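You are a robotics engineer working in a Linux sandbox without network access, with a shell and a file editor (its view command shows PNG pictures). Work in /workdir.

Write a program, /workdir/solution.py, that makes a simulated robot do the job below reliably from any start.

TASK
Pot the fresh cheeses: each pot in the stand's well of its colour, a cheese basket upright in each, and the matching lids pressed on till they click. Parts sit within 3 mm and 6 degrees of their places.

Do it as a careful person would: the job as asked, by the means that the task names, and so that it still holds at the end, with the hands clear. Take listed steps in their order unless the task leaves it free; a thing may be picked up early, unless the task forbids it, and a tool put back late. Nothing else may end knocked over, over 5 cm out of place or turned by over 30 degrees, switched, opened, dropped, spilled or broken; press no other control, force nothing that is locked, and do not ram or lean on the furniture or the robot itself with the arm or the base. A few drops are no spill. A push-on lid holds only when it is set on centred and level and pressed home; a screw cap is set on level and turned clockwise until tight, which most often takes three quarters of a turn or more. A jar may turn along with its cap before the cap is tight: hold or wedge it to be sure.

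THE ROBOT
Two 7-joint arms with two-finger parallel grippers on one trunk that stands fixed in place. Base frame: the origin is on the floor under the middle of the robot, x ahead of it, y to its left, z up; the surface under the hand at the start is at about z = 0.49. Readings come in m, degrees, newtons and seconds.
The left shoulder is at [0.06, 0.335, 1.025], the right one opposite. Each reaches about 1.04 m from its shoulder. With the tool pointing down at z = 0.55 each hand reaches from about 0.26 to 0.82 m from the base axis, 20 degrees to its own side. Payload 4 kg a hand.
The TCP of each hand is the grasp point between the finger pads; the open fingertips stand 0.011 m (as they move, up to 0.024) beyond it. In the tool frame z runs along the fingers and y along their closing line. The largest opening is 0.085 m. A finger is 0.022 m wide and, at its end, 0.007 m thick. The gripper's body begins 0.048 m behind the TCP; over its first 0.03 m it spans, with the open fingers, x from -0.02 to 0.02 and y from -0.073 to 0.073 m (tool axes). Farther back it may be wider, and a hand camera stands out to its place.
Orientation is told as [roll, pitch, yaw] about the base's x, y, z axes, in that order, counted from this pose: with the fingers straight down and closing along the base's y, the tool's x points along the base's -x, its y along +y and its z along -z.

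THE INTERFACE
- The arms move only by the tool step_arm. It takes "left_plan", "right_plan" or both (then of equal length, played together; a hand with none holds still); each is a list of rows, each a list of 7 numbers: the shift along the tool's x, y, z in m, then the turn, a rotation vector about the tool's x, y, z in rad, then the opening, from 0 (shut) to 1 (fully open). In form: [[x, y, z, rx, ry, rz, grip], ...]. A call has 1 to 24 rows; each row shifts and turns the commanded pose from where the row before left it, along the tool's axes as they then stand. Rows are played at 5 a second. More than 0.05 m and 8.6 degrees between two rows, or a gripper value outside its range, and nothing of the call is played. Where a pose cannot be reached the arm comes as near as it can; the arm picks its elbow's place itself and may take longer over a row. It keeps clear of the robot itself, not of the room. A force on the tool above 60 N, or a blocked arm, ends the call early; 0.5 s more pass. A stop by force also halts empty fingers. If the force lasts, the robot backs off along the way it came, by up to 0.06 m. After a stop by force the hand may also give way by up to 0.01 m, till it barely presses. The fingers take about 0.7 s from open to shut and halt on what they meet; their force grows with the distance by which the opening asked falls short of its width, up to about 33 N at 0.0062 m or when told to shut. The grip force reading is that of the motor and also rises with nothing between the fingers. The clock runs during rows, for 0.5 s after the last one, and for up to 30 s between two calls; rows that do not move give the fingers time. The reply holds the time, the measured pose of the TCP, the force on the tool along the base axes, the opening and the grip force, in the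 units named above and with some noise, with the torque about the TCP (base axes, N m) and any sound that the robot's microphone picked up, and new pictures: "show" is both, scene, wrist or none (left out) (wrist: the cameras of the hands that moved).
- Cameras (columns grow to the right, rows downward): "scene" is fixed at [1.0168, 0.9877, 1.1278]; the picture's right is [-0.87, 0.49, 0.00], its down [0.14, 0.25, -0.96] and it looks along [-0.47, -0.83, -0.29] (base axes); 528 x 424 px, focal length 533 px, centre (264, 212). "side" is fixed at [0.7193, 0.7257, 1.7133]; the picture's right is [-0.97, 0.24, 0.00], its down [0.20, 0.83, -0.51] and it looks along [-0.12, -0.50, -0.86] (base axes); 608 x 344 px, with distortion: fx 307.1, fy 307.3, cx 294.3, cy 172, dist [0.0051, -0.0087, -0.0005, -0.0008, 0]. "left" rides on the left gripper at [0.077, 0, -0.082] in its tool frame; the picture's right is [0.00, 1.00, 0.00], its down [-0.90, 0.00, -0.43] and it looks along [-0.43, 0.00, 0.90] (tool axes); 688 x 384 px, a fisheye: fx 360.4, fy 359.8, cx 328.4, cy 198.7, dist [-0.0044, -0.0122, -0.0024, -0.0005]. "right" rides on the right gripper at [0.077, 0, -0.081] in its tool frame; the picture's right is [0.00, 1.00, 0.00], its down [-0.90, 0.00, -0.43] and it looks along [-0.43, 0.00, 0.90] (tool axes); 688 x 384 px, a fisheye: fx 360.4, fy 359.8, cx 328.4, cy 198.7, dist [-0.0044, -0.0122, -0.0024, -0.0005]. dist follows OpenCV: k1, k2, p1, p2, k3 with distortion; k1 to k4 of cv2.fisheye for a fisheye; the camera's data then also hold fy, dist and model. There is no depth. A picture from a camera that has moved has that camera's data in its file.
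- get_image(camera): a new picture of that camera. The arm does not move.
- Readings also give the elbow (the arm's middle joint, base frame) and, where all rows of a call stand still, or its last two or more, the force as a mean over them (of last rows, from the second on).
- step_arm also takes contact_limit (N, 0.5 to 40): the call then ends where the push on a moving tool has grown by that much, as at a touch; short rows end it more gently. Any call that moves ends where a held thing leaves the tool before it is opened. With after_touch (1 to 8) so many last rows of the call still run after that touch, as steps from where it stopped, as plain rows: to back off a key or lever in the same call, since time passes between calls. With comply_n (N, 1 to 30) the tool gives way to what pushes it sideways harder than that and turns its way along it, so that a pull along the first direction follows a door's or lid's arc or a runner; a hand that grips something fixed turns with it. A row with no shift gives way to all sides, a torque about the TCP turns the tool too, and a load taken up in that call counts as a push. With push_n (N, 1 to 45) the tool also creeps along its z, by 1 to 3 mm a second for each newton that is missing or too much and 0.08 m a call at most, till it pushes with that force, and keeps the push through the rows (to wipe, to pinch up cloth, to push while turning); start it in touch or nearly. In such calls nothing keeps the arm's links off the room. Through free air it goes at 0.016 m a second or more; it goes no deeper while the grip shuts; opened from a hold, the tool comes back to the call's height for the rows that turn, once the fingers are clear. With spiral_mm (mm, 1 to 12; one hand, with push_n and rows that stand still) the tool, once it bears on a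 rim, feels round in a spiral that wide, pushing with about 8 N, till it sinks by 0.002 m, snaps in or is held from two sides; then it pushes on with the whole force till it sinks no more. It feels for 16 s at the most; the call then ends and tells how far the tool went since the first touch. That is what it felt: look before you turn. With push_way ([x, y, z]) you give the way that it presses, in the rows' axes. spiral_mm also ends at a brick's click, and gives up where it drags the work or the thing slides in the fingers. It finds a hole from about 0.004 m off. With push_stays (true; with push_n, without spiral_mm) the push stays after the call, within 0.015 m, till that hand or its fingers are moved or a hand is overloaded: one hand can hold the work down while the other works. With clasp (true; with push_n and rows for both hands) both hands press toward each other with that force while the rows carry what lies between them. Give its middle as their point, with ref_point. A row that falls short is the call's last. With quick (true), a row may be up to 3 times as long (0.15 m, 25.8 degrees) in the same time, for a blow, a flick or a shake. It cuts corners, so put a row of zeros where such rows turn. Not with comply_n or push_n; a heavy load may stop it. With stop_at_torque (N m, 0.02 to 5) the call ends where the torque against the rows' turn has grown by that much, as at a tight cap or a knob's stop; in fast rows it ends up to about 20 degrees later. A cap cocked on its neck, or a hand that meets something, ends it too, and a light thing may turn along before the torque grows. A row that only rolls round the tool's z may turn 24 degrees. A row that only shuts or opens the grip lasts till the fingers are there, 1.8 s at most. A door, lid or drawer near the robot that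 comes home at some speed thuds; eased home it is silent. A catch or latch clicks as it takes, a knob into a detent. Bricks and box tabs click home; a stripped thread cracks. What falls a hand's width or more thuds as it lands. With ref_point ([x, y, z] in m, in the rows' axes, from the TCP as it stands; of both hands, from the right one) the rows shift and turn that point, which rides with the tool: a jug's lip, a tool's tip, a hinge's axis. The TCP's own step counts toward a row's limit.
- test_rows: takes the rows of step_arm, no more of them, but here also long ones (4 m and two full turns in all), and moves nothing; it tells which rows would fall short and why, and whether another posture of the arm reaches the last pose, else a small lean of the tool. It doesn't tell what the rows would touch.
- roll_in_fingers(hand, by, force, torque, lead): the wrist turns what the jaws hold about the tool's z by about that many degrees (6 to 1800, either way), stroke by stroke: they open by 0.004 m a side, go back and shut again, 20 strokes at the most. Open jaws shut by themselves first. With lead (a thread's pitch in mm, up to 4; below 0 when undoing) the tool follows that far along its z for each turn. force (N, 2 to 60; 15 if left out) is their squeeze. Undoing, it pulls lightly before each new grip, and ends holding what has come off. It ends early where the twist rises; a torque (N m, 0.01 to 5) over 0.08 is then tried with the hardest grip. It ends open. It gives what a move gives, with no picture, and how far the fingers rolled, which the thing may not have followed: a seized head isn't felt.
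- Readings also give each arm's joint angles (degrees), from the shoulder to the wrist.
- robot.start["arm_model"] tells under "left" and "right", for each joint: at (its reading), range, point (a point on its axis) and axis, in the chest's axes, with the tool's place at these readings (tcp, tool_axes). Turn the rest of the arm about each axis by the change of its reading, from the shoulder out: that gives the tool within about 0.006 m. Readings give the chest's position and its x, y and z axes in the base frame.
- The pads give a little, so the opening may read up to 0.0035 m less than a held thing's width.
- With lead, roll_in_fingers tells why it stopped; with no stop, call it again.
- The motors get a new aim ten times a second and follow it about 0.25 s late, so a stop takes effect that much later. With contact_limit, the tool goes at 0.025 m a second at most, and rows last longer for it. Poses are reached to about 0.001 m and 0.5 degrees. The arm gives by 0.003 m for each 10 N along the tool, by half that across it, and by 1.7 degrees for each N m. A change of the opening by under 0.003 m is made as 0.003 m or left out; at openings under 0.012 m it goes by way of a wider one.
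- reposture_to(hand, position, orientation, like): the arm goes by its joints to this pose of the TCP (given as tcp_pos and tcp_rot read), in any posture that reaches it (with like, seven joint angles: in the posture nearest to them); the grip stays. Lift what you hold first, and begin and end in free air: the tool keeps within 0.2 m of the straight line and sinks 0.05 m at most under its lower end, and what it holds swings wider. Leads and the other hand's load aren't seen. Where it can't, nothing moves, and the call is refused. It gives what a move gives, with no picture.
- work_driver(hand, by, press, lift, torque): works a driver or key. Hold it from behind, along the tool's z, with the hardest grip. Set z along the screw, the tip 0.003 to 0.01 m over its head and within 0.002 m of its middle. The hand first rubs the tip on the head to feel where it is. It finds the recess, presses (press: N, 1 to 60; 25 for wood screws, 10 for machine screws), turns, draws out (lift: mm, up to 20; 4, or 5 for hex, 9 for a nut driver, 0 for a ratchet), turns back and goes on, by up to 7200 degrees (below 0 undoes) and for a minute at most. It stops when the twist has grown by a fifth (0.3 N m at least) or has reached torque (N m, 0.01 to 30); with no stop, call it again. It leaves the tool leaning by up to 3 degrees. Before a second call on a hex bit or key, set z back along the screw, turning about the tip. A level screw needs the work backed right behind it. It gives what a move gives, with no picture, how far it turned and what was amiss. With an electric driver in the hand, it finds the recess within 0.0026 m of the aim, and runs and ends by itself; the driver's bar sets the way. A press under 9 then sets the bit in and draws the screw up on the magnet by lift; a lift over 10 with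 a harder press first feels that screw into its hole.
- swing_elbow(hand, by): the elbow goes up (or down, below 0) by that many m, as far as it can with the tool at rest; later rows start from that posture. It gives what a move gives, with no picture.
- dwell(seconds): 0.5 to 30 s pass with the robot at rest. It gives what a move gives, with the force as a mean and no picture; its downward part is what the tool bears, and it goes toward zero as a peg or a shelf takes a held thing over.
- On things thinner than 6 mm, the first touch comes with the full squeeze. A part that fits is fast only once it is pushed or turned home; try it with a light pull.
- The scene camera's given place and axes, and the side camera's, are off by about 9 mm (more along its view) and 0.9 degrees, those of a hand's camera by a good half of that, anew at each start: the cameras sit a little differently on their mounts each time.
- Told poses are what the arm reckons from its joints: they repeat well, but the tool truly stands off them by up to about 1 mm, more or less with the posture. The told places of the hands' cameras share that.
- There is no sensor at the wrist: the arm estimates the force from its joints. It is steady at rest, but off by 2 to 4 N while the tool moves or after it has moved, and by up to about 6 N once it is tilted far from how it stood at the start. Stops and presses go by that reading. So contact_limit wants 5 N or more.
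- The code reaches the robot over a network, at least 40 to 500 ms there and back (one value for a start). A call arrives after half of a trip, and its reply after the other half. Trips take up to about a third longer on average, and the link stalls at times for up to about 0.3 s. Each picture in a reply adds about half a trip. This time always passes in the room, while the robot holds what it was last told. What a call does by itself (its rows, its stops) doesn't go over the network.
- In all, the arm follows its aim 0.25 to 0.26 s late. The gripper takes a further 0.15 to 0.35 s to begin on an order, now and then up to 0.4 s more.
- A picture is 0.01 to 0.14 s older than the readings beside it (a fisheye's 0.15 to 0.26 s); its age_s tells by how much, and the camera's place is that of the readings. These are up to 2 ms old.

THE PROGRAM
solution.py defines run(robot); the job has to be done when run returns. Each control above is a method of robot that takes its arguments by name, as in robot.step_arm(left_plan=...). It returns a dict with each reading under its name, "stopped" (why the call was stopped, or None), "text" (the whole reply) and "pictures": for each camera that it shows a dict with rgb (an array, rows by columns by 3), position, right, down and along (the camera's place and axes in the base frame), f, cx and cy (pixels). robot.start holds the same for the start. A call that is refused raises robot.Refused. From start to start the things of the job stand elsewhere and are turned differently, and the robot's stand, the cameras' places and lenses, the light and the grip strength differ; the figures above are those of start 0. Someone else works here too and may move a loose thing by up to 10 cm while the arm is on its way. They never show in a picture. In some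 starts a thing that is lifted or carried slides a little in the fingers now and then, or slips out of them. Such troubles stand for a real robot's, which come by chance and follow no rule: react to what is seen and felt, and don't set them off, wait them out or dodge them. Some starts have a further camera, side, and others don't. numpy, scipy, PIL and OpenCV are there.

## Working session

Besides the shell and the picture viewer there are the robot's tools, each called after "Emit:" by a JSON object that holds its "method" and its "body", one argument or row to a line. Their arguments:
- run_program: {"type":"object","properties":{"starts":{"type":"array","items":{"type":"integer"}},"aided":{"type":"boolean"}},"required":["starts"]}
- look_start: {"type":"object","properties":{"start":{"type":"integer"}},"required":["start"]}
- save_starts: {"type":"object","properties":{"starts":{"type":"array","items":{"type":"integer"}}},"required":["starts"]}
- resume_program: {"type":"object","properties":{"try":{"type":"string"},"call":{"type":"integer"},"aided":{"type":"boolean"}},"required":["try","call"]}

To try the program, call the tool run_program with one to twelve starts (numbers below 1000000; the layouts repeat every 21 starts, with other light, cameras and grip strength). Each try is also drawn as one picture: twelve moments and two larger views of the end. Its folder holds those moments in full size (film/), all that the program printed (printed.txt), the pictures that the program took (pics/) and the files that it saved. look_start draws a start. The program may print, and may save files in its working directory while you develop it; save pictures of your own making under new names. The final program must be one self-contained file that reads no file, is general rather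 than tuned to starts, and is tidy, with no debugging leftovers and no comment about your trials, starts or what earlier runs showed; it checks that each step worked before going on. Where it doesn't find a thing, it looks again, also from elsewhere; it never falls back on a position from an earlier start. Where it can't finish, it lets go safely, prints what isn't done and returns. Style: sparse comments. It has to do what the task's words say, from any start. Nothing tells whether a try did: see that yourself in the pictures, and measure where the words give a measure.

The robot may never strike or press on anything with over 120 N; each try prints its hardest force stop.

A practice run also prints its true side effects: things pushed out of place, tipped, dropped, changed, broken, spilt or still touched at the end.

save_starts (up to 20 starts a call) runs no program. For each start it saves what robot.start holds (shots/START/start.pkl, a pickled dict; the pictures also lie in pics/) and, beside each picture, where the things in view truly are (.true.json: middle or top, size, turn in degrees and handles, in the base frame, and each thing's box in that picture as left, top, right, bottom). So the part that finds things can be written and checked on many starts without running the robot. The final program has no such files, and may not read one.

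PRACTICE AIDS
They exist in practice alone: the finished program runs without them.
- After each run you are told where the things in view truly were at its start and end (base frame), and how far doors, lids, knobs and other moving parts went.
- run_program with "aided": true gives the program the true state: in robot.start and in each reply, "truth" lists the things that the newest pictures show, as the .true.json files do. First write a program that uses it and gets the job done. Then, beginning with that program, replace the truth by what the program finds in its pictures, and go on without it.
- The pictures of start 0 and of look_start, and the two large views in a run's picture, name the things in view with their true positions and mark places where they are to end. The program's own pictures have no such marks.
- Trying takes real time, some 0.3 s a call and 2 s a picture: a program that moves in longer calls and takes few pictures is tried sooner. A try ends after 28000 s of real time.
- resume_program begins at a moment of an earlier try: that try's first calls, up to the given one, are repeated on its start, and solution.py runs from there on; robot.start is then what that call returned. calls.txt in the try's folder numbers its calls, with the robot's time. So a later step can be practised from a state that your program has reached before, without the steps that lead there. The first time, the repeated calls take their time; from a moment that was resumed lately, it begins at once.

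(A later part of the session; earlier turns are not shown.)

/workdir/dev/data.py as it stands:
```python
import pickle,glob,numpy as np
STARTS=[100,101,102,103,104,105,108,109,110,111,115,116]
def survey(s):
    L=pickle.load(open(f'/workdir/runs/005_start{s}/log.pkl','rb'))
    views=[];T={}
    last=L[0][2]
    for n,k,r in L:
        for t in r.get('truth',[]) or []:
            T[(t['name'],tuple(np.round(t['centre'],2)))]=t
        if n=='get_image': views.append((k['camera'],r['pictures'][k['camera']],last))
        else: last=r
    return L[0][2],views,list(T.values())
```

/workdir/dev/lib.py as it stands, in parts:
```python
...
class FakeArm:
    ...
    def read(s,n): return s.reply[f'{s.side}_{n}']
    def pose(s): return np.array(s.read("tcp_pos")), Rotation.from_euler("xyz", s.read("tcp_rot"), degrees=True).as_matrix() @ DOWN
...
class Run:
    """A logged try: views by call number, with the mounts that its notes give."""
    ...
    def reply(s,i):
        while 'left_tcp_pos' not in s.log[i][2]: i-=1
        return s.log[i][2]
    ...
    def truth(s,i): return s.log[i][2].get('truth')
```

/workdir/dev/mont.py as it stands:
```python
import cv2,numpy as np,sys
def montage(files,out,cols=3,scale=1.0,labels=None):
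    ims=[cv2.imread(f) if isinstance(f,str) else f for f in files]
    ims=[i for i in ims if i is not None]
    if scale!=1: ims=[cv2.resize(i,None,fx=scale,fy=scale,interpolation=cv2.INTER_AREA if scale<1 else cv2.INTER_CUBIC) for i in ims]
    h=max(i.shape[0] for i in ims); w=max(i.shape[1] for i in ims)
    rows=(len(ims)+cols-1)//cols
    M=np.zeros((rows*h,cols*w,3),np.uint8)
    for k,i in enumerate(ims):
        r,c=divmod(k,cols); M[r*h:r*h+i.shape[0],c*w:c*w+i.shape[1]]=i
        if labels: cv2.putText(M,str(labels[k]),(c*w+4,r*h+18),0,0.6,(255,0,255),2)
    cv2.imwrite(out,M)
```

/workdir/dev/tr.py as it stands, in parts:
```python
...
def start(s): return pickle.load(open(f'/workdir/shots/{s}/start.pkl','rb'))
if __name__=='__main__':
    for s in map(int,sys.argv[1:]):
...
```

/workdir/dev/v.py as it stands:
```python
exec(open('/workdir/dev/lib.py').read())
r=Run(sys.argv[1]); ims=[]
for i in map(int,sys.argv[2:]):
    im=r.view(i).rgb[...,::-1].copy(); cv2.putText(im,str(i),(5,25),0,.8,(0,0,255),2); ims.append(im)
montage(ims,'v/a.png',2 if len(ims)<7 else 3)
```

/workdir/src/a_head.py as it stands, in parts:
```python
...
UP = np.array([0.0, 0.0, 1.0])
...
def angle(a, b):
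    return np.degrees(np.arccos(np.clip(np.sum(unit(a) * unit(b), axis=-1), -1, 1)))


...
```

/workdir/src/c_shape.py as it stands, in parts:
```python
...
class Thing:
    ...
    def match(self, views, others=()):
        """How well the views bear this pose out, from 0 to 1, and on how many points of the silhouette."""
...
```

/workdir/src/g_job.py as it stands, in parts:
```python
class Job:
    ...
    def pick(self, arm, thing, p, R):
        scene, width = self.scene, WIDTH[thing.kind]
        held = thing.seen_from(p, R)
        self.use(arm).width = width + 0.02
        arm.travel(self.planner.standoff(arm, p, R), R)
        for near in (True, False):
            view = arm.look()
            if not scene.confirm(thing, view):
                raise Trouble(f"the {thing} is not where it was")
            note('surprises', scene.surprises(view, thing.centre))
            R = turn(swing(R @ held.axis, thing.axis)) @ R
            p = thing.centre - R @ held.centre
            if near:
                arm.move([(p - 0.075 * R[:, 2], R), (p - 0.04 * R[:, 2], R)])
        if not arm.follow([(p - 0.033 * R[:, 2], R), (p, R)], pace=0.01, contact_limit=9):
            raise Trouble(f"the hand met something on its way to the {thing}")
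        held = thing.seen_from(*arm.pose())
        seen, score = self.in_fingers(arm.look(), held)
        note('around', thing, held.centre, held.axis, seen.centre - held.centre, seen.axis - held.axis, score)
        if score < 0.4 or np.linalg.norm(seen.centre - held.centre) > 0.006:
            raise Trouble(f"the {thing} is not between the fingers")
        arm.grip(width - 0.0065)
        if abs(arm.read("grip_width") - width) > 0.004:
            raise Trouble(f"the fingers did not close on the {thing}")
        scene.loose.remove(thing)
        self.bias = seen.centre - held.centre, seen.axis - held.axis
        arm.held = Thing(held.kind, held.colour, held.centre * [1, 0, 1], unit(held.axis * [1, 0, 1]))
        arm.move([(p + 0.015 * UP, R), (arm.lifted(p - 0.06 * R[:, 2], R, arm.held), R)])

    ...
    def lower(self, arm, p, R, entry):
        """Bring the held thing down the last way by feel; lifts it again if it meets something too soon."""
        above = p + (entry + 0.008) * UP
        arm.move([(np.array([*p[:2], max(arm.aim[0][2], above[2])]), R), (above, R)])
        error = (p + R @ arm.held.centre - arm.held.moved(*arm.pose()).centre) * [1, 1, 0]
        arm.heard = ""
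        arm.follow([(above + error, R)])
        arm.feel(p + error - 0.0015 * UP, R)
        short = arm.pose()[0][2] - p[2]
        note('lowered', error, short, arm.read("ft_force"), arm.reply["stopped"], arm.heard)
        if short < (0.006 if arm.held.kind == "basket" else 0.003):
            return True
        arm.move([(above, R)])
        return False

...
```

Emit:
{"method": "run_program", "body": {
  "starts": [16,10,214,216,229,230,213,211],
  "aided": true
}}

```text
start 16: the program ran to its end; ended at 438 s after 272 calls; force stops 0; side effects: none; picture: runs/007_start16/film.png
truly, at the start (base frame, m): pot stand middle [0.61, 0.18, 0.798], turned -90.0 degrees; red cheese pot middle [0.545, 0.335, 0.809], turned -90.0 degrees; cheese basket middle [0.666, 0.503, 0.813], turned 146.0 degrees; blue cheese pot middle [0.552, -0.234, 0.795], turned -85.0 degrees; cheese basket middle [0.471, -0.185, 0.813], turned -166.0 degrees; green cheese pot middle [0.66, 0.025, 0.809], turned -90.0 degrees; cheese basket middle [0.741, -0.173, 0.813], turned -6.0 degrees; yellow cheese pot middle [0.66, 0.335, 0.809], turned -90.0 degrees; cheese basket middle [0.65, 0.408, 0.813], turned 5.0 degrees; red pot lid middle [0.734, -0.084, 0.795], turned 24.0 degrees; blue pot lid middle [0.748, 0.48, 0.795], turned -104.0 degrees; green pot lid middle [0.508, 0.424, 0.795], turned 39.0 degrees; yellow pot lid middle [0.523, -0.064, 0.795], turned -160.0 degrees; black work board middle [0.6, 0.18, 0.777], turned -90.0 degrees
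truly, at the end (base frame, m): pot stand middle [0.61, 0.18, 0.798], turned -90.0 degrees; red cheese pot middle [0.565, 0.227, 0.823], turned 179.0 degrees; cheese basket middle [0.564, 0.228, 0.831], turned 56.0 degrees; blue cheese pot middle [0.566, 0.131, 0.823], turned -40.0 degrees; cheese basket middle [0.657, 0.228, 0.831], turned -153.0 degrees; green cheese pot middle [0.658, 0.227, 0.823], turned -90.0 degrees; cheese basket middle [0.658, 0.132, 0.831], turned -7.0 degrees; yellow cheese pot middle [0.657, 0.132, 0.823], turned 135.0 degrees; cheese basket middle [0.566, 0.132, 0.831], turned -85.0 degrees; red pot lid middle [0.565, 0.227, 0.853], turned 54.0 degrees; blue pot lid middle [0.566, 0.131, 0.853], turned -87.0 degrees; green pot lid middle [0.658, 0.227, 0.853], turned 39.0 degrees; yellow pot lid middle [0.657, 0.132, 0.853], turned 125.0 degrees
All four cheeses are potted.

start 10: the program ran to its end; ended at 715 s after 436 calls; force stops 0; side effects: none; picture: runs/007_start10/film.png
truly, at the start (base frame, m): pot stand middle [0.61, 0.23, 0.798], turned -90.0 degrees; red cheese pot middle [0.403, 0.332, 0.797], turned -80.0 degrees; cheese basket middle [0.522, 0.491, 0.813], turned -7.0 degrees; blue cheese pot middle [0.529, 0.042, 0.809], turned 167.0 degrees; cheese basket middle [0.547, -0.082, 0.813], turned 83.0 degrees; green cheese pot middle [0.77, 0.171, 0.803], turned 114.0 degrees; cheese basket middle [0.73, -0.048, 0.813], turned -87.0 degrees; yellow cheese pot middle [0.636, 0.507, 0.809], turned -65.0 degrees; cheese basket middle [0.813, 0.423, 0.792], turned 91.0 degrees; red pot lid middle [0.728, -0.125, 0.795], turned -158.0 degrees; blue pot lid middle [0.69, 0.603, 0.795],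 turned -53.0 degrees; green pot lid middle [0.54, 0.558, 0.795], turned 180.0 degrees; yellow pot lid middle [0.524, -0.17, 0.79], turned 10.0 degrees; black work board middle [0.6, 0.23, 0.777], turned -90.0 degrees
truly, at the end (base frame, m): pot stand middle [0.61, 0.23, 0.798], turned -90.0 degrees; red cheese pot middle [0.565, 0.278, 0.823], turned 175.0 degrees; cheese basket middle [0.565, 0.182, 0.831], turned -81.0 degrees; blue cheese pot middle [0.565, 0.181, 0.823], turned 162.0 degrees; cheese basket middle [0.658, 0.277, 0.831], turned 82.0 degrees; green cheese pot middle [0.657, 0.277, 0.823], turned 161.0 degrees; cheese basket middle [0.658, 0.182, 0.831], turned -40.0 degrees; yellow cheese pot middle [0.657, 0.182, 0.823], turned -35.0 degrees; cheese basket middle [0.566, 0.278, 0.831], turned 28.0 degrees; red pot lid middle [0.565, 0.278, 0.853], turned -143.0 degrees; blue pot lid middle [0.565, 0.181, 0.853], turned -41.0 degrees; green pot lid middle [0.657, 0.277, 0.853], turned -144.0 degrees; yellow pot lid middle [0.657, 0.182, 0.853], turned 101.0 degrees
All four cheeses are potted.

start 214: the program ran to its end; ended at 641 s after 335 calls; force stops 0; side effects: none; picture: runs/007_start214/film.png
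truly, at the start (base frame, m): pot stand middle [0.591, 0.183, 0.798], turned -73.0 degrees; red cheese pot middle [0.484, 0.399, 0.809], turned 16.0 degrees; cheese basket middle [0.706, 0.493, 0.813], turned -165.0 degrees; blue cheese pot middle [0.545, 0.025, 0.809], turned -90.0 degrees; cheese basket middle [0.513, -0.117, 0.813], turned 156.0 degrees; green cheese pot middle [0.769, 0.138, 0.803], turned 115.0 degrees; cheese basket middle [0.612, -0.085, 0.813], turned 92.0 degrees; yellow cheese pot middle [0.655, 0.39, 0.809], turned -21.0 degrees; cheese basket middle [0.808, 0.279, 0.792], turned -88.0 degrees; red pot lid middle [0.686, -0.185, 0.795], turned 163.0 degrees; blue pot lid middle [0.609, 0.546, 0.795], turned -15.0 degrees; green pot lid middle [0.499, 0.5, 0.795], turned -94.0 degrees; yellow pot lid middle [0.516, -0.226, 0.789], turned -72.0 degrees; black work board middle [0.6, 0.18, 0.777], turned -90.0 degrees
truly, at the end (base frame, m): pot stand middle [0.591, 0.183, 0.798], turned -73.0 degrees; red cheese pot middle [0.534, 0.215, 0.823], turned -59.0 degrees; cheese basket middle [0.622, 0.241, 0.831], turned 119.0 degrees; blue cheese pot middle [0.561, 0.123, 0.823], turned -165.0 degrees; cheese basket middle [0.65, 0.149, 0.831], turned 81.0 degrees; green cheese pot middle [0.622, 0.241, 0.823], turned -23.0 degrees; cheese basket middle [0.535, 0.215, 0.831], turned 31.0 degrees; yellow cheese pot middle [0.65, 0.15, 0.823], turned -97.0 degrees; cheese basket middle [0.561, 0.123, 0.831], turned -144.0 degrees; red pot lid middle [0.534, 0.215, 0.853], turned 178.0 degrees; blue pot lid middle [0.561, 0.123, 0.853], turned -90.0 degrees; green pot lid middle [0.622, 0.241, 0.853], turned -170.0 degrees; yellow pot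 lid middle [0.65, 0.15, 0.853], turned 47.0 degrees
All four cheeses are potted.

start 216: the program ran to its end; ended at 688 s after 371 calls; force stops 0; side effects: lid yellow is still touched; picture: runs/007_start216/film.png
truly, at the start (base frame, m): pot stand middle [0.61, 0.23, 0.798], turned -90.0 degrees; red cheese pot middle [0.429, 0.327, 0.802], turned -13.0 degrees; cheese basket middle [0.545, 0.47, 0.813], turned -90.0 degrees; blue cheese pot middle [0.533, 0.046, 0.809], turned 66.0 degrees; cheese basket middle [0.527, -0.189, 0.799], turned 116.0 degrees; green cheese pot middle [0.795, 0.145, 0.797], turned -88.0 degrees; cheese basket middle [0.626, -0.026, 0.813], turned 134.0 degrees; yellow cheese pot middle [0.769, 0.276, 0.803], turned -42.0 degrees; cheese basket middle [0.681, 0.456, 0.813], turned 0.0 degrees; red pot lid middle [0.723, -0.107, 0.795], turned 142.0 degrees; blue pot lid middle [0.614, 0.593, 0.795], turned -73.0 degrees; green pot lid middle [0.508, 0.548, 0.795], turned -149.0 degrees; yellow pot lid middle [0.514, -0.09, 0.795], turned -21.0 degrees; black work board middle [0.6, 0.23, 0.777], turned -90.0 degrees
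truly, at the end (base frame, m): pot stand middle [0.61, 0.23, 0.798], turned -90.0 degrees; red cheese pot middle [0.565, 0.278, 0.823], turned 78.0 degrees; cheese basket middle [0.565, 0.278, 0.831], turned 180.0 degrees; blue cheese pot middle [0.565, 0.183, 0.823], turned -10.0 degrees; cheese basket middle [0.656, 0.279, 0.831], turned 100.0 degrees; green cheese pot middle [0.656, 0.279, 0.823], turned 138.0 degrees; cheese basket middle [0.656, 0.184, 0.831], turned 134.0 degrees; yellow cheese pot middle [0.656, 0.183, 0.823], turned -114.0 degrees; cheese basket middle [0.565, 0.183, 0.831], turned -91.0 degrees; red pot lid middle [0.723, -0.107, 0.795], turned 142.0 degrees; blue pot lid middle [0.614, 0.593, 0.795], turned -73.0 degrees; green pot lid middle [0.656, 0.279, 0.853], turned 136.0 degrees; yellow pot lid middle [0.355, 0.469, 1.107], turned -13.0 degrees
Not done: no lid at the blue well; no lid at the red well; no lid at the yellow well

start 229: the program ran to its end; ended at 721 s after 417 calls; force stops 0; side effects: lid blue is still touched; picture: runs/007_start229/film.png
truly, at the start (base frame, m): pot stand middle [0.66, 0.28, 0.798], turned -90.0 degrees; red cheese pot middle [0.518, 0.481, 0.809], turned 111.0 degrees; cheese basket middle [0.655, 0.537, 0.813], turned 33.0 degrees; blue cheese pot middle [0.595, 0.125, 0.809], turned -90.0 degrees; cheese basket middle [0.643, 0.047, 0.813], turned 67.0 degrees; green cheese pot middle [0.732, 0.127, 0.809], turned -34.0 degrees; cheese basket middle [0.862, -0.029, 0.792], turned -92.0 degrees; yellow cheese pot middle [0.674, 0.427, 0.809], turned -88.0 degrees; cheese basket middle [0.746, 0.475, 0.813], turned 168.0 degrees; red pot lid middle [0.687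, -0.092, 0.795], turned -177.0 degrees; blue pot lid middle [0.793, 0.632, 0.795], turned 136.0 degrees; green pot lid middle [0.552, 0.592, 0.795], turned -18.0 degrees; yellow pot lid middle [0.595, -0.112, 0.792], turned 116.0 degrees; black work board middle [0.65, 0.28, 0.777], turned -90.0 degrees
truly, at the end (base frame, m): pot stand middle [0.66, 0.28, 0.798], turned -90.0 degrees; red cheese pot middle [0.615, 0.329, 0.823], turned 141.0 degrees; cheese basket middle [0.705, 0.231, 0.831], turned -43.0 degrees; blue cheese pot middle [0.613, 0.233, 0.823], turned -165.0 degrees; cheese basket middle [0.615, 0.329, 0.831], turned -67.0 degrees; green cheese pot middle [0.707, 0.328, 0.823], turned -78.0 degrees; cheese basket middle [0.707, 0.328, 0.831], turned -118.0 degrees; yellow cheese pot middle [0.705, 0.231, 0.823], turned -179.0 degrees; cheese basket middle [0.613, 0.233, 0.831], turned 94.0 degrees; red pot lid middle [0.615, 0.329, 0.854], turned 154.0 degrees; blue pot lid middle [0.361, 0.469, 1.112], turned 120.0 degrees; green pot lid middle [0.707, 0.328, 0.853], turned -18.0 degrees; yellow pot lid middle [0.595, -0.112, 0.792], turned 116.0 degrees
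Not done: no lid at the blue well; no lid at the yellow well; the red lid has not clicked

start 230: the program ran to its end; ended at 634 s after 377 calls; force stops 0; side effects: none; picture: runs/007_start230/film.png
truly, at the start (base frame, m): pot stand middle [0.61, 0.28, 0.798], turned -90.0 degrees; red cheese pot middle [0.473, 0.331, 0.809], turned 173.0 degrees; cheese basket middle [0.511, 0.531, 0.813], turned 107.0 degrees; blue cheese pot middle [0.545, 0.125, 0.809], turned -90.0 degrees; cheese basket middle [0.569, 0.035, 0.813], turned 20.0 degrees; green cheese pot middle [0.69, 0.134, 0.809], turned -99.0 degrees; cheese basket middle [0.725, 0.045, 0.813], turned 19.0 degrees; yellow cheese pot middle [0.796, 0.232, 0.797], turned 72.0 degrees; cheese basket middle [0.7, 0.53, 0.813], turned -55.0 degrees; red pot lid middle [0.744, -0.092, 0.791], turned -137.0 degrees; blue pot lid middle [0.643, 0.638, 0.795], turned 15.0 degrees; green pot lid middle [0.54, 0.608, 0.795], turned 180.0 degrees; yellow pot lid middle [0.552, -0.122, 0.789], turned 141.0 degrees; black work board middle [0.6, 0.28, 0.777], turned -90.0 degrees
truly, at the end (base frame, m): pot stand middle [0.611, 0.28, 0.798], turned -90.0 degrees; red cheese pot middle [0.566, 0.327, 0.823], turned 142.0 degrees; cheese basket middle [0.658, 0.327, 0.831], turned 107.0 degrees; blue cheese pot middle [0.565, 0.232, 0.823], turned -179.0 degrees; cheese basket middle [0.565, 0.232, 0.831], turned -70.0 degrees; green cheese pot middle [0.657, 0.327, 0.823], turned -128.0 degrees; cheese basket middle [0.567, 0.327, 0.831], turned 92.0 degrees; yellow cheese pot middle [0.656, 0.23, 0.823], turned 11.0 degrees; cheese basket middle [0.657, 0.23, 0.831], turned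 85.0 degrees; red pot lid middle [0.566, 0.327, 0.853], turned -17.0 degrees; blue pot lid middle [0.565, 0.232, 0.853], turned -75.0 degrees; green pot lid middle [0.657, 0.327, 0.853], turned -150.0 degrees; yellow pot lid middle [0.656, 0.23, 0.853], turned -145.0 degrees
All four cheeses are potted.

start 213: the program ran to its end; ended at 586 s after 312 calls; force stops 0; side effects: none; picture: runs/007_start213/film.png
truly, at the start (base frame, m): pot stand middle [0.61, 0.13, 0.798], turned -90.0 degrees; red cheese pot middle [0.525, 0.299, 0.809], turned -17.0 degrees; cheese basket middle [0.394, 0.389, 0.792], turned 89.0 degrees; blue cheese pot middle [0.545, -0.025, 0.809], turned -90.0 degrees; cheese basket middle [0.547, -0.147, 0.813], turned 47.0 degrees; green cheese pot middle [0.707, -0.025, 0.809], turned 22.0 degrees; cheese basket middle [0.725, -0.169, 0.813], turned 166.0 degrees; yellow cheese pot middle [0.74, 0.331, 0.809], turned -79.0 degrees; cheese basket middle [0.626, 0.393, 0.813], turned 92.0 degrees; red pot lid middle [0.614, -0.229, 0.795], turned 77.0 degrees; blue pot lid middle [0.701, 0.481, 0.795], turned 29.0 degrees; green pot lid middle [0.58, 0.465, 0.795], turned -168.0 degrees; yellow pot lid middle [0.471, -0.254, 0.792], turned 145.0 degrees; black work board middle [0.6, 0.13, 0.777], turned -90.0 degrees
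truly, at the end (base frame, m): pot stand middle [0.61, 0.13, 0.798], turned -90.0 degrees; red cheese pot middle [0.565, 0.177, 0.823], turned -106.0 degrees; cheese basket middle [0.658, 0.178, 0.831], turned 116.0 degrees; blue cheese pot middle [0.565, 0.081, 0.823], turned 180.0 degrees; cheese basket middle [0.565, 0.178, 0.831], turned 32.0 degrees; green cheese pot middle [0.658, 0.178, 0.823], turned -39.0 degrees; cheese basket middle [0.658, 0.082, 0.831], turned -149.0 degrees; yellow cheese pot middle [0.657, 0.082, 0.823], turned -168.0 degrees; cheese basket middle [0.564, 0.081, 0.831], turned 17.0 degrees; red pot lid middle [0.565, 0.177, 0.853], turned 93.0 degrees; blue pot lid middle [0.565, 0.081, 0.853], turned 29.0 degrees; green pot lid middle [0.658, 0.178, 0.853], turned -139.0 degrees; yellow pot lid middle [0.657, 0.082, 0.853], turned -79.0 degrees
All four cheeses are potted.

start 211: the program ran to its end; ended at 296 s after 160 calls; force stops 0; side effects: none; picture: runs/007_start211/film.png
truly, at the start (base frame, m): pot stand middle [0.61, 0.18, 0.798], turned -90.0 degrees; red cheese pot middle [0.515, 0.329, 0.809], turned 84.0 degrees; cheese basket middle [0.557, 0.494, 0.813], turned 12.0 degrees; blue cheese pot middle [0.545, 0.025, 0.809], turned -90.0 degrees; cheese basket middle [0.574, -0.046, 0.813], turned -33.0 degrees; green cheese pot middle [0.7, 0.03, 0.809], turned -134.0 degrees; cheese basket middle [0.711, -0.147, 0.813], turned -177.0 degrees; yellow cheese pot middle [0.727, 0.357, 0.809], turned 179.0 degrees; cheese basket middle [0.651, 0.364, 0.813], turned 171.0 degrees; red pot lid middle [0.624, -0.153, 0.795], turned -9.0 degrees; blue pot lid middle [0.695, 0.531, 0.795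], turned -13.0 degrees; green pot lid middle [0.437, 0.453, 0.791], turned -47.0 degrees; yellow pot lid middle [0.511, -0.181, 0.795], turned 94.0 degrees; black work board middle [0.6, 0.18, 0.777], turned -90.0 degrees
truly, at the end (base frame, m): pot stand middle [0.61, 0.18, 0.798], turned -90.0 degrees; red cheese pot middle [0.514, 0.33, 0.809], turned 85.0 degrees; cheese basket middle [0.557, 0.494, 0.813], turned 12.0 degrees; blue cheese pot middle [0.565, 0.131, 0.823], turned -11.0 degrees; cheese basket middle [0.574, -0.046, 0.813], turned -33.0 degrees; green cheese pot middle [0.576, 0.334, 0.809], turned -167.0 degrees; cheese basket middle [0.711, -0.147, 0.813], turned -177.0 degrees; yellow cheese pot middle [0.727, 0.357, 0.809], turned 179.0 degrees; cheese basket middle [0.565, 0.13, 0.831], turned -174.0 degrees; red pot lid middle [0.624, -0.153, 0.795], turned -9.0 degrees; blue pot lid middle [0.565, 0.131, 0.853], turned -87.0 degrees; green pot lid middle [0.437, 0.453, 0.791], turned -47.0 degrees; yellow pot lid middle [0.511, -0.181, 0.795], turned 94.0 degrees
Not done: no pot at the red well; no basket at the red well; no lid at the red well; no pot at the yellow well; no basket at the yellow well; no lid at the yellow well; no pot at the green well; no basket at the green well; no lid at the green well
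```

```bash
cd /workdir && for s in 16 10 214 216 229 230 213 211; do echo "== $s $(tail -1 runs/007_start$s/notes.txt)"; grep -E 'TROUBLE|reply|surprises True' runs/007_start$s/notes.txt | grep -v 'heard: snap' | grep -v 'stopped in row' | grep -v 'push' | cut -c1-130 | head -14; done
```

```text
== 16 [272 438] real 763 cpu 25
== 10 [436 715] real 1280 cpu 33
[158 267] TROUBLE the basket is not where it was
[316 525] TROUBLE the green lid could not be set down
== 214 [335 641] real 1064 cpu 27
[153 304] TROUBLE the basket is not where it was
== 216 [371 688] real 1178 cpu 34
[69 147] TROUBLE the green pot is not where it was
[79 164] TROUBLE the green pot is not where it was
[322 600] TROUBLE the yellow lid could not be set down
[370 684] TROUBLE in recovery the yellow lid could not be set down
== 229 [408 720] real 1229 cpu 39
[39 96] TROUBLE the yellow pot is not where it was
[192 348]    reply ["right hand out of reach, approached as far as the arm can: row 1 (row 1: the arm would meet the robot's body;
[193 349]    reply ["right hand out of reach, approached as far as the arm can: row 1 (row 1: the arm would meet the robot's body;
[194 350]    reply ["right hand out of reach, approached as far as the arm can: row 1 (row 1: the arm would meet the robot's body;
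[194 350] TROUBLE the right arm fell short
[196 352]    reply ["right hand out of reach, approached as far as the arm can: row 1 (row 1: the arm would meet the robot's body;
[197 354]    reply ["right hand out of reach, approached as far as the arm can: row 1 (row 1: the arm would meet the robot's body;
[198 354]    reply ["right hand out of reach, approached as far as the arm can: row 1 (row 1: the arm would meet the robot's body;
[281 503] TROUBLE the stand is not where it was
[291 519] TROUBLE the stand is not where it was
[301 535] TROUBLE the stand is not where it was
[359 635] TROUBLE the blue lid could not be set down
[407 716] TROUBLE in recovery the blue lid could not be set down
== 230 [377 634] real 1069 cpu 30
[314 529]    reply ['right hand out of reach, approached as far as the arm can: row 4 (row 4: joint 1 at its end (1 is at the shou
== 213 [312 586] real 1009 cpu 26
== 211 [160 296] real 555 cpu 21
[92 180] TROUBLE the green pot could not be set down
[118 226] TROUBLE in recovery the green pot could not be set down
[120 231] surprises True
[122 233] surprises True
```

```bash
cd /workdir && grep -v -E ' stand | update .* 0$' runs/007_start211/notes.txt | cut -c1-170 | head -60 | tail -52
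```

```text
[34 71] try white [ 0.5778 -0.0387  0.8019] basket [ 0.5742 -0.0473  0.8126] [0.0028 0.0036 1.    ] 0.6620 370
[34 71] try white [0.6436 0.369  0.8019] basket [0.6498 0.3642 0.8125] [ 0.0005 -0.0027  1.    ] 0.9199 414
[34 71] try white [0.5603 0.4902 0.8019] basket [0.556  0.4944 0.8131] [ 0.0041 -0.012   0.9999] 0.8534 380
[34 71] try white [ 0.7117 -0.1579  0.8019] basket [ 0.7123 -0.1485  0.8118] [ 0.0199 -0.0269  0.9994] 0.5810 350
[34 71] calibrated [array([-0.0021, -0.0012, -0.0008, -0.0026,  0.0021, -0.0014]), array([-0.003 , -0.001 , -0.0038,  0.0017,  0.0047,  0.0027])] 0.7837
[34 71] pick blue pot 0.0000
[37 94] confirm blue pot [-0.0001  0.0002  0.    ] 0.8423 87
[37 94] surprises False
[39 96] confirm blue pot [ 0.0003 -0.0005  0.    ] 0.7816 91
[39 96] surprises False
[41 99] around blue pot [-0.0001 -0.0001  0.0251] [ 0.0035 -0.0017 -1.    ] [ 0.      0.     -0.0013] [ 0.0122 -0.0006  0.0001] 0.8427
[43 104] put blue pot [0.5634 0.1317 0.8227] [ 0. -0.  1.] 0.0001 blue well
[45 106] load blue pot [0.0007 0.     0.0005] [-0.0062 -0.     -0.0001] 0.8540 0.0572 [-0.0001 -0.      0.0251] [ 0.0035 -0.     -1.    ]
[48 111]    reply ["stopped in row 4 (left hand): the force on the tool changed by as much as was asked; the commanded pose now lies on the row's line, as far along as th
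[48 111] lowered [-0.0001  0.0008 -0.    ] 0.0056 [0.5, 0.8, 1.3] stopped in row 4 (left hand): the force on the tool changed by as much as was asked; the commanded pose 
[49 112] put blue pot [0.563  0.1311 0.8227] [-0. -0.  1.] 0.0001 blue well
[51 117] load blue pot [ 0.0007 -0.      0.0052] [0.045  0.     0.0017] 0.7962 0.0564 [-0.0001 -0.      0.0251] [ 0.0035 -0.     -1.    ]
[51 117] put blue pot [0.563  0.1311 0.8227] [-0. -0.  1.] 0.0160 blue well
[53 119] load blue pot [ 0.     -0.     -0.0008] [-0.0007  0.     -0.    ] 0.7933 0.0564 [ 0.0007 -0.      0.0304] [ 0.0486  0.     -0.9988]
[56 124] lowered [-0.0002  0.0001 -0.    ] 0.0013 [-1.9, 1.6, 6.4] None 
[59 128] seated blue pot [-0.0004  0.0008  0.    ] 0.8532 52
[59 128] pick green pot 0.2196
[61 131] confirm green pot [-0.0001  0.0002  0.    ] 0.8381 82
[61 131] surprises False
[63 133] confirm green pot [0.0001 0.0005 0.    ] 0.8257 79
[63 133] surprises False
[65 136] around green pot [-0.0026  0.0005  0.0238] [ 0.1754 -0.0034 -0.9845] [ 0.0007  0.0001 -0.0014] [ 0.0152 -0.0004  0.0028] 0.8606
[67 140] put green pot [0.6553 0.2282 0.8227] [ 0. -0.  1.] 0.2449 green well
[69 143] load green pot [-0.0011  0.      0.0055] [-0.016 -0.    -0.003] 0.6619 0.0564 [-0.0026  0.      0.0238] [ 0.1754 -0.     -0.9845]
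[69 143] put green pot [0.6553 0.2282 0.8227] [ 0. -0.  1.] 0.1737 green well
[71 145] load green pot [-0.0006  0.      0.0005] [-0.0011 -0.     -0.0002] 0.6577 0.0564 [-0.0037  0.      0.0293] [ 0.1594 -0.     -0.9872]
[74 150]    reply ["stopped in row 4 (left hand): the force on the tool changed by as much as was asked; the commanded pose now lies on the row's line, as far along as th
[74 150] lowered [ 0.0003 -0.0008 -0.    ] 0.0098 [-0.7, 1.8, 0.9] stopped in row 4 (left hand): the force on the tool changed by as much as was asked; the commanded pose
[75 151] put green pot [0.6549 0.2275 0.8227] [-0. -0.  1.] 0.1737 green well
[77 156] load green pot [ 0.0015  0.     -0.0044] [0.132  0.     0.0328] 0.4128 0.0556 [-0.0037  0.      0.0293] [ 0.1594 -0.     -0.9872]
[77 156] put green pot [0.6549 0.2275 0.8227] [ 0. -0.  1.] 0.6362 green well
[79 160] load green pot [-0.      0.     -0.0007] [0.0098 0.     0.0032] 0.4163 0.0556 [-0.0022  0.      0.0249] [ 0.292   0.     -0.9564]
[82 165]    reply ["stopped in row 3 (left hand): the force on the tool changed by as much as was asked; the commanded pose now lies on the row's line, as far along as th
[82 165] lowered [ 0.0001  0.0001 -0.    ] 0.0115 [2.2, 2.3, -0.2] stopped in row 3 (left hand): the force on the tool changed by as much as was asked; the commanded pose
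[84 167] put green pot [0.6555 0.2278 0.8227] [-0. -0.  1.] 0.6362 green well
[86 171] load green pot [0.001 0.    0.001] [-0.0537  0.     -0.0156] 0.4035 0.0556 [-0.0022  0.      0.0249] [ 0.292   0.     -0.9564]
[86 171] put green pot [0.6555 0.2278 0.8227] [-0. -0.  1.] 0.3994 green well
[88 173] load green pot [ 0.0007  0.     -0.0009] [-0.0112  0.     -0.0029] 0.4029 0.0556 [-0.0012  0.      0.026 ] [ 0.2381  0.     -0.9712]
[91 178]    reply ["stopped in row 3 (left hand): the force on the tool changed by as much as was asked; the commanded pose now lies on the row's line, as far along as th
[91 178] lowered [-0.0002 -0.0001 -0.    ] 0.0112 [-2.8, 2.5, 3.3] stopped in row 3 (left hand): the force on the tool changed by as much as was asked; the commanded pose
[92 180] TROUBLE the green pot could not be set down
[92 180] put green pot [0.655  0.2287 0.8227] [-0. -0.  1.] 0.3994 green well
[94 182] load green pot [ 0.0003  0.     -0.0008] [-0.0138  0.     -0.0035] 0.3844 0.0556 [-0.0012  0.      0.026 ] [ 0.2381  0.     -0.9712]
[97 187]    reply ["stopped in row 3 (left hand): the force on the tool changed by as much as was asked; the commanded pose now lies on the row's line, as far along as th
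[97 187] lowered [ 0.0001  0.0007 -0.    ] 0.0120 [-1.6, 3.9, 1.5] stopped in row 3 (left hand): the force on the tool changed by as much as was asked; the commanded pose
[98 189] put green pot [0.6552 0.2278 0.8227] [ 0. -0.  1.] 1.0764 green well
[100 194] load green pot [ 0.0006  0.     -0.0024] [0.0375 0.     0.0106] 0.3570 0.0556 [-0.0012  0.      0.026 ] [ 0.2381  0.     -0.9712]
```

```bash
cd /workdir && cat > dev/inhand.py <<'E'
exec(open('/workdir/dev/lib.py').read())
def nums(x): return np.array(list(map(float,x.split())))
def held_truth(r,i):
    v=r.arms[r.log[i][1]['camera']]; v.reply=r.reply(i); p,R=v.pose()
    T=[t for t in r.truth(i) or [] if 'cheese' in t['name'] or 'lid' in t['name']]
    t=min(T,key=lambda t:np.linalg.norm(t['centre']-p)); return (t['centre']-p)@R,t,R
if __name__=='__main__':
  for name in sys.argv[1:]:
    r=Run(name)
    for l in r.notes.split('\n'):
        m=re.match(r'\[(\d+) \d+\] (around|load) ([a-z ]+) \[(.*?)\] \[(.*?)\] (.*)',l)
        if not m: continue
        i=int(m[1]); c,t,R=held_truth(r,i)
        if m[2]=='around': est,ax=nums(m[4]),nums(m[5]); sc=l.split()[-1]; w=''
        else:
            k=re.match(r'(\S+) (\S+) \[(.*?)\] \[(.*?)\]',m[6]); est=nums(k[3])+nums(m[4]); ax=nums(k[4])+nums(m[5]); sc,w=k[1],k[2]
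        err=(est-c)*1000; tl=angle(R@ax,UP)
        if m[2]=='around': c0=c
        if abs(err[[0,2]]).max()>1.6 or abs(tl-t['tilt'])>3 or np.abs(c-c0)[[0,2]].max()>0.002:
            print(name[4:],i,m[2],m[3],'moved',np.round((c-c0)*1000,1),'err',np.round(err,1),'tilt %.0f true %s'%(tl,t['tilt']),sc[:4],w)
E
python3 dev/inhand.py 007_start211 | head -24; python3 dev/v.py 007_start211 65 69 77 86 41 51
```

```text
start211 51 load blue pot moved [-0.   0.2  6. ] err [ 1.2  0.6 -0.5] tilt 3 true 0 0.79 0.0564
start211 53 load blue pot moved [0.1 0.9 5. ] err [ 1.2 -0.2 -0.2] tilt 0 true 3 0.79 0.0564
start211 69 load green pot moved [-1.5  0.5  5.7] err [-0.  -0.8 -0. ] tilt 1 true 3 0.66 0.0564
start211 71 load green pot moved [-1.5  0.2  6.3] err [-0.6 -0.6 -0.1] tilt 0 true 2 0.65 0.0564
start211 77 load green pot moved [-1.4  2.5  4. ] err [ 1.4 -2.8 -2.7] tilt 8 true 12 0.41 0.0556
start211 79 load green pot moved [-1.7  3.1  3.6] err [ 1.7 -3.4 -3. ] tilt 0 true 17 0.41 0.0556
start211 86 load green pot moved [-1.6  2.9  4.6] err [ 2.5 -3.3 -2.2] tilt 3 true 19 0.40 0.0556
start211 88 load green pot moved [-1.7  3.4  3.8] err [ 3.4 -3.7 -2.3] tilt 1 true 17 0.40 0.0556
start211 94 load green pot moved [-0.9  3.7  4. ] err [ 2.2 -4.  -2.4] tilt 1 true 17 0.38 0.0556
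start211 100 load green pot moved [-1.6  3.2  4.1] err [ 3.1 -3.6 -4.1] tilt 2 true 18 0.35 0.0556
start211 102 load green pot moved [-1.5  3.2  3.4] err [ 4.1 -3.6 -4.1] tilt 1 true 19 0.38 0.0556
start211 109 load green pot moved [-1.6  3.7  3.7] err [ 4.4 -4.  -3.8] tilt 3 true 20 0.40 0.0552
start211 111 load green pot moved [-1.4  3.5  3.7] err [ 4.  -3.8 -3.6] tilt 0 true 17 0.36 0.0552
start211 118 load green pot moved [-1.4  3.9  3.3] err [ 5.8 -4.2 -5.3] tilt 1 true 17 0.41 0.0552
```

View /workdir/v/a.png

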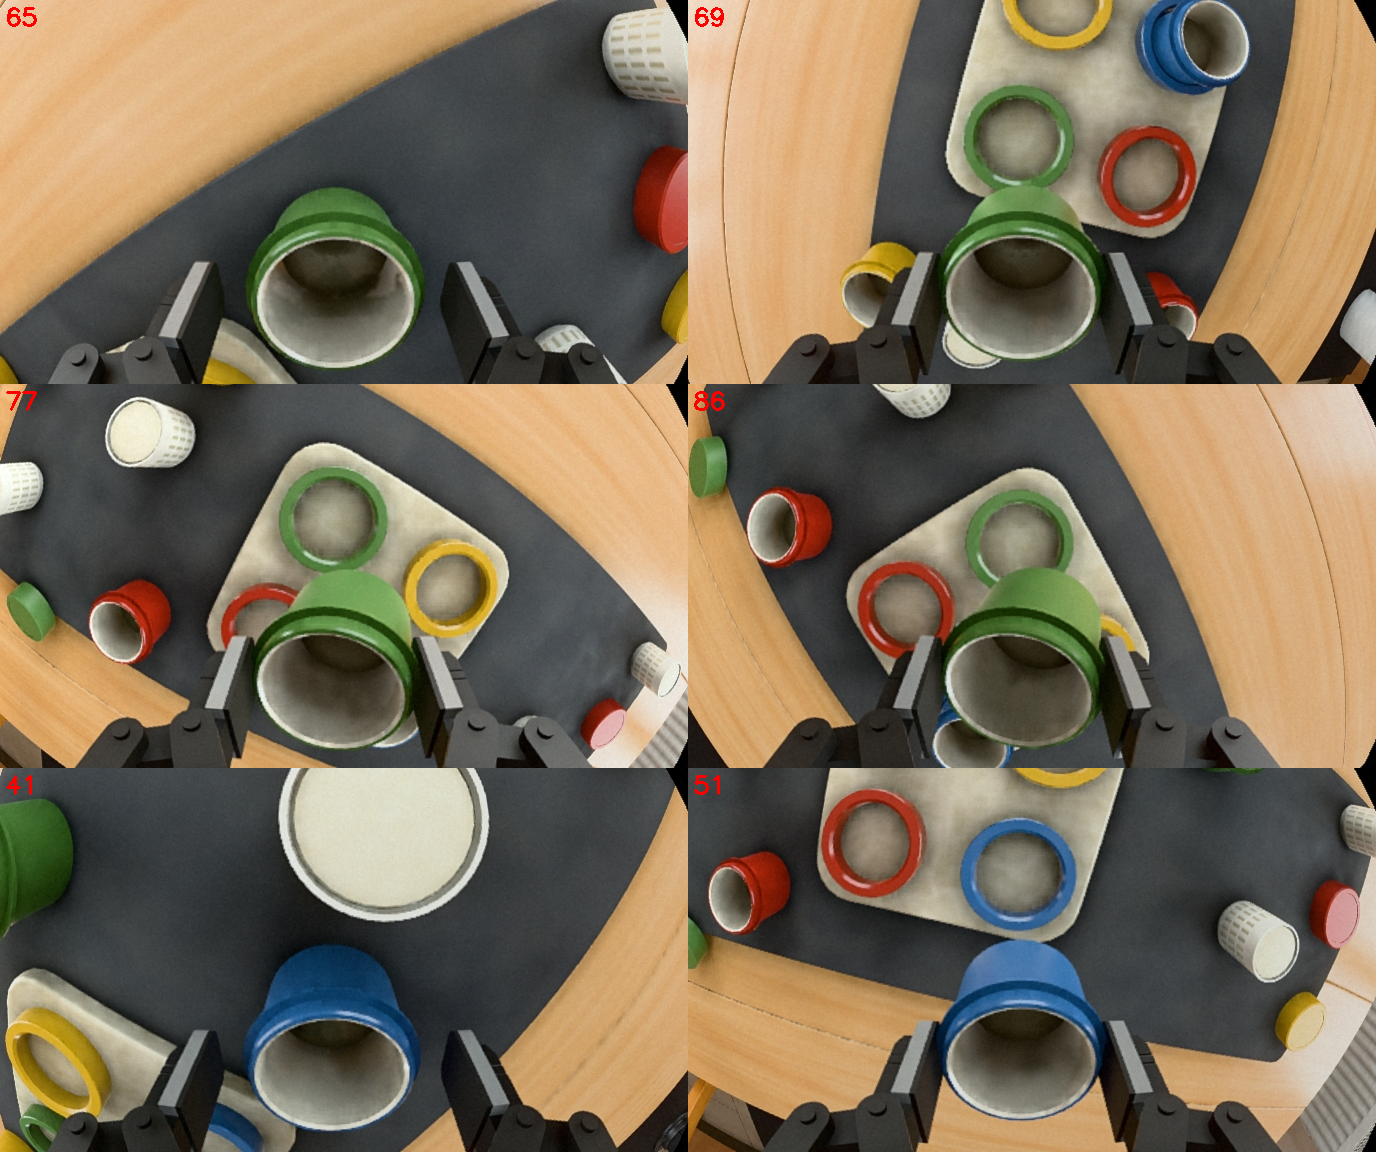

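```bash
cd /workdir && cat > dev/series.py <<'E'
exec(open('/workdir/dev/lib.py').read())
r=Run(sys.argv[1]); side=sys.argv[2]; a=r.arms[side]
for i in range(int(sys.argv[3]),int(sys.argv[4])+1):
    n,k,q=r.log[i]; a.reply=r.reply(i); p,R=a.pose()
    T=[t for t in q.get('truth') or [] if 'cheese' in t['name'] or 'lid' in t['name']]
    if len(sys.argv)>5: T=[t for t in T if sys.argv[5] in t['name']]
    if not T: print(i,n); continue
    t=min(T,key=lambda t:np.linalg.norm(t['centre']-p))
    print(i,n[:4],'%.1f'%a.reply['time_s'],p,t['name'][:9],t['centre'],'in',np.round((t['centre']-p)@R*1000,1),'tilt',t['tilt'],'w',a.read('grip_width'),a.read('ft_force'))
E
python3 dev/series.py 007_start211 left 42 56 | cut -c1-150;  python3 dev/series.py 007_start211 left 66 77| cut -c1-150
```

```text
42 step 101.7 [0.545 0.024 0.834] blue chee [0.545, 0.025, 0.809] in [-0.4 -0.7 25. ] tilt 0 w 0.0572 [-0.4, 0.0, 2.6]
43 step 103.5 [0.545 0.024 0.945] blue chee [0.544, 0.024, 0.92] in [-0.2  0.5 24.6] tilt 0 w 0.0572 [0.3, -0.2, -0.9]
44 step 105.7 [0.564 0.168 0.943] blue chee [0.564, 0.168, 0.918] in [-0.6 -0.  25.4] tilt 1 w 0.0572 [-0.5, 0.0, 0.3]
45 get_ 105.7 [0.564 0.168 0.943] blue chee [0.564, 0.167, 0.918] in [ 0.4 -0.  25.4] tilt 1 w 0.0572 [-0.5, 0.0, 0.3]
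46 step 107.8 [0.563 0.13  0.87 ] blue chee [0.563, 0.13, 0.839] in [ 0.2  0.1 30.7] tilt 0 w 0.0564 [0.1, 1.4, 1.0]
47 step 109.0 [0.562 0.132 0.869] blue chee [0.562, 0.132, 0.839] in [-0.   0.6 30.4] tilt 1 w 0.0564 [-0.3, 0.1, -1.1]
48 step 110.9 [0.563 0.131 0.853] blue chee [0.563, 0.131, 0.823] in [-0.1 -0.2 30.4] tilt 0 w 0.0564 [0.5, 0.8, 1.3]
49 step 112.1 [0.563 0.131 0.87 ] blue chee [0.563, 0.132, 0.839] in [-0.9 -0.2 30.6] tilt 0 w 0.0564 [-0.5, -1.4, -2.2]
50 step 116.9 [0.53  0.121 0.944] blue chee [0.529, 0.122, 0.913] in [-0.6 -0.6 30.8] tilt 0 w 0.0564 [-0.8, 2.1, 1.0]
51 get_ 116.9 [0.53  0.121 0.944] blue chee [0.529, 0.122, 0.913] in [-0.6 -0.6 30.8] tilt 0 w 0.0564 [-0.8, 2.1, 1.0]
52 step 118.9 [0.527 0.122 0.949] blue chee [0.528, 0.122, 0.918] in [-0.6  0.2 30.8] tilt 3 w 0.0564 [-0.9, -0.4, 0.4]
53 get_ 118.9 [0.527 0.122 0.949] blue chee [0.528, 0.122, 0.919] in [-0.5  0.2 29.8] tilt 3 w 0.0564 [-0.9, -0.4, 0.4]
54 step 121.0 [0.562 0.132 0.875] blue chee [0.563, 0.132, 0.844] in [-0.2  0.1 30.8] tilt 2 w 0.0564 [-0.6, 1.5, 1.2]
55 step 122.2 [0.562 0.132 0.875] blue chee [0.563, 0.132, 0.844] in [-0.2  0.1 31. ] tilt 2 w 0.0564 [-0.5, 1.4, 1.2]
56 step 124.1 [0.562 0.132 0.854] blue chee [0.563, 0.133, 0.824] in [-0.4 -0.3 30.3] tilt 2 w 0.0564 [-1.9, 1.6, 6.4]
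66 step 138.6 [0.698 0.031 0.833] green che [0.7, 0.03, 0.809] in [-2.2  0.2 23.9] tilt 0 w 0.0564 [0.2, 1.7, 1.3]
67 step 140.3 [0.689 0.035 0.942] green che [0.691, 0.034, 0.918] in [-1.8  0.1 24.5] tilt 0 w 0.0564 [-0.3, 2.0, -0.4]
68 step 142.9 [0.646 0.265 0.943] green che [0.646, 0.263, 0.913] in [-3.7  0.8 29.3] tilt 3 w 0.0564 [-2.1, 0.1, -0.3]
69 get_ 142.9 [0.646 0.265 0.943] green che [0.646, 0.263, 0.913] in [-3.7  0.8 29.3] tilt 3 w 0.0564 [-2.1, 0.1, -0.3]
70 step 145.0 [0.646 0.262 0.949] green che [0.646, 0.261, 0.919] in [-3.7  0.6 29.9] tilt 2 w 0.0564 [1.0, 1.4, -1.0]
71 get_ 145.0 [0.646 0.262 0.949] green che [0.646, 0.261, 0.919] in [-3.7  0.6 29.9] tilt 2 w 0.0564 [1.0, 1.4, -1.0]
72 step 147.1 [0.654 0.229 0.873] green che [0.653, 0.229, 0.843] in [-4.9  1.4 30. ] tilt 7 w 0.0564 [0.0, 0.6, 0.1]
73 step 148.3 [0.655 0.227 0.874] green che [0.654, 0.226, 0.843] in [-4.4  1.8 30.4] tilt 7 w 0.0564 [-1.3, 0.1, 0.6]
74 step 150.1 [0.657 0.228 0.862] green che [0.654, 0.227, 0.835] in [-4.7  3.1 26.6] tilt 12 w 0.0556 [-0.7, 1.8, 0.9]
75 step 151.3 [0.655 0.228 0.874] green che [0.652, 0.227, 0.847] in [-4.   3.4 26.9] tilt 12 w 0.0556 [0.2, 0.7, -0.5]
76 step 156.2 [0.623 0.21  0.948] green che [0.625, 0.208, 0.921] in [-3.4  2.8 26.6] tilt 12 w 0.0556 [-0.5, 1.1, 0.0]
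77 get_ 156.2 [0.623 0.21  0.948] green che [0.625, 0.208, 0.92] in [-3.6  2.8 27.6] tilt 12 w 0.0556 [-0.5, 1.1, 0.0]
```

```bash
cd /workdir && for s in 16 10 214 216 229 230 213; do echo "== $s"; grep -E 'lowered' runs/007_start$s/notes.txt | sed -E 's/.*lowered \[.*\] (-?[0-9.]+) \[.*\] (None|stopped).*$/\1\2/' | sed 's/None//;s/stopped/S/' | awk '{printf "%s ", $0}' | sed -E 's/0\.0//g'; echo; done; grep -A22 -m1 'around yellow lid' runs/007_start216/notes.txt | grep -v reply | cut -c1-150
```

```text
== 16
003 004 -000 000 000 001 026 009 014S 013S 015S 020S 
== 10
010 008 -013 010 004 004 003 007 -013 006 005 027 007 050S 008 034 019 051S 016S 016S 
== 214
007 018 002 005 -006 -004 017 004 017S 008 019 016 018S 016S -010 
== 216
003 004 -002 002 -008 007 002 -004 005 008 004 013 
== 229
-001 002 002 004 022 003 004 -004 011S 006 015S 016S 
== 230
003 003 003 -007 -001 008 006 001S 004 -002 006 007 016S 020S 000 016 026 
== 213
007 -003 003 003 002 020S 023S 002 011 009 056S 011 015 018S 025 
[272 511] around yellow lid [-0.0003 -0.      0.0159] [-0.0052  0.0105 -0.9999] [ 0.0001  0.0001 -0.0008] [ 0.0142 -0.0008  0.    ] 0.9268
[274 516] put yellow lid [0.6557 0.1827 0.852 ] [ 0. -0.  1.] 0.0002 yellow well
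[276 519] load yellow lid [-0.0001  0.      0.0011] [ 0.0048 -0.      0.0001] 0.7713 0.0592 [-0.0003 -0.      0.0159] [-0.0052  0.     -1.    ]
[276 519] stand [0.0004 0.0006 0.    ] [0.5034 0.5884 0.435  0.0648] [37. 18. 39.  9.]
[282 530] stand [0.0006 0.0004 0.    ] [0.7578 0.5144 0.6292 0.5085] [27.  8. 57. 49.]
[282 530] update blue lid 0.0000 0
[282 530] update red lid 0.7079 64
[282 530] update basket 0.5932 21
[282 530] update basket 0.7400 29
[282 530] update basket 0.3071 13
[282 530] update green lid 0.6052 37
[282 530] put yellow lid [0.6563 0.1831 0.852 ] [ 0. -0.  1.] 0.0002 yellow well
[284 533] load yellow lid [0.0004 0.     0.0004] [-0.0097 -0.     -0.    ] 0.7654 0.0592 [-0.0003 -0.      0.0159] [-0.0052  0.     -1.    ]
[284 533] stand [-0.0005  0.0005  0.    ] [0.4686 0.5577 0.3277 0.    ] [37. 17. 39.  0.]
[290 544] stand [-0.0002 -0.0002  0.    ] [0.7095 0.515  0.6288 0.4651] [27. 17. 57. 44.]
[290 544] update blue lid 0.0000 0
[290 544] update red lid 0.2501 64
[290 544] update basket 0.6009 20
[290 544] update basket 0.7314 29
[290 544] update basket 0.3797 12
[290 544] update green lid 0.5903 38
[290 544] try red [ 0.7247 -0.0972  0.8015] red lid [ 0.7257 -0.1033  0.7968] [ 0.0901 -0.0359  0.9953] 0.7546 64
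[290 544] put yellow lid [0.6561 0.183  0.852 ] [ 0. -0.  1.] 0.0002 yellow well
```

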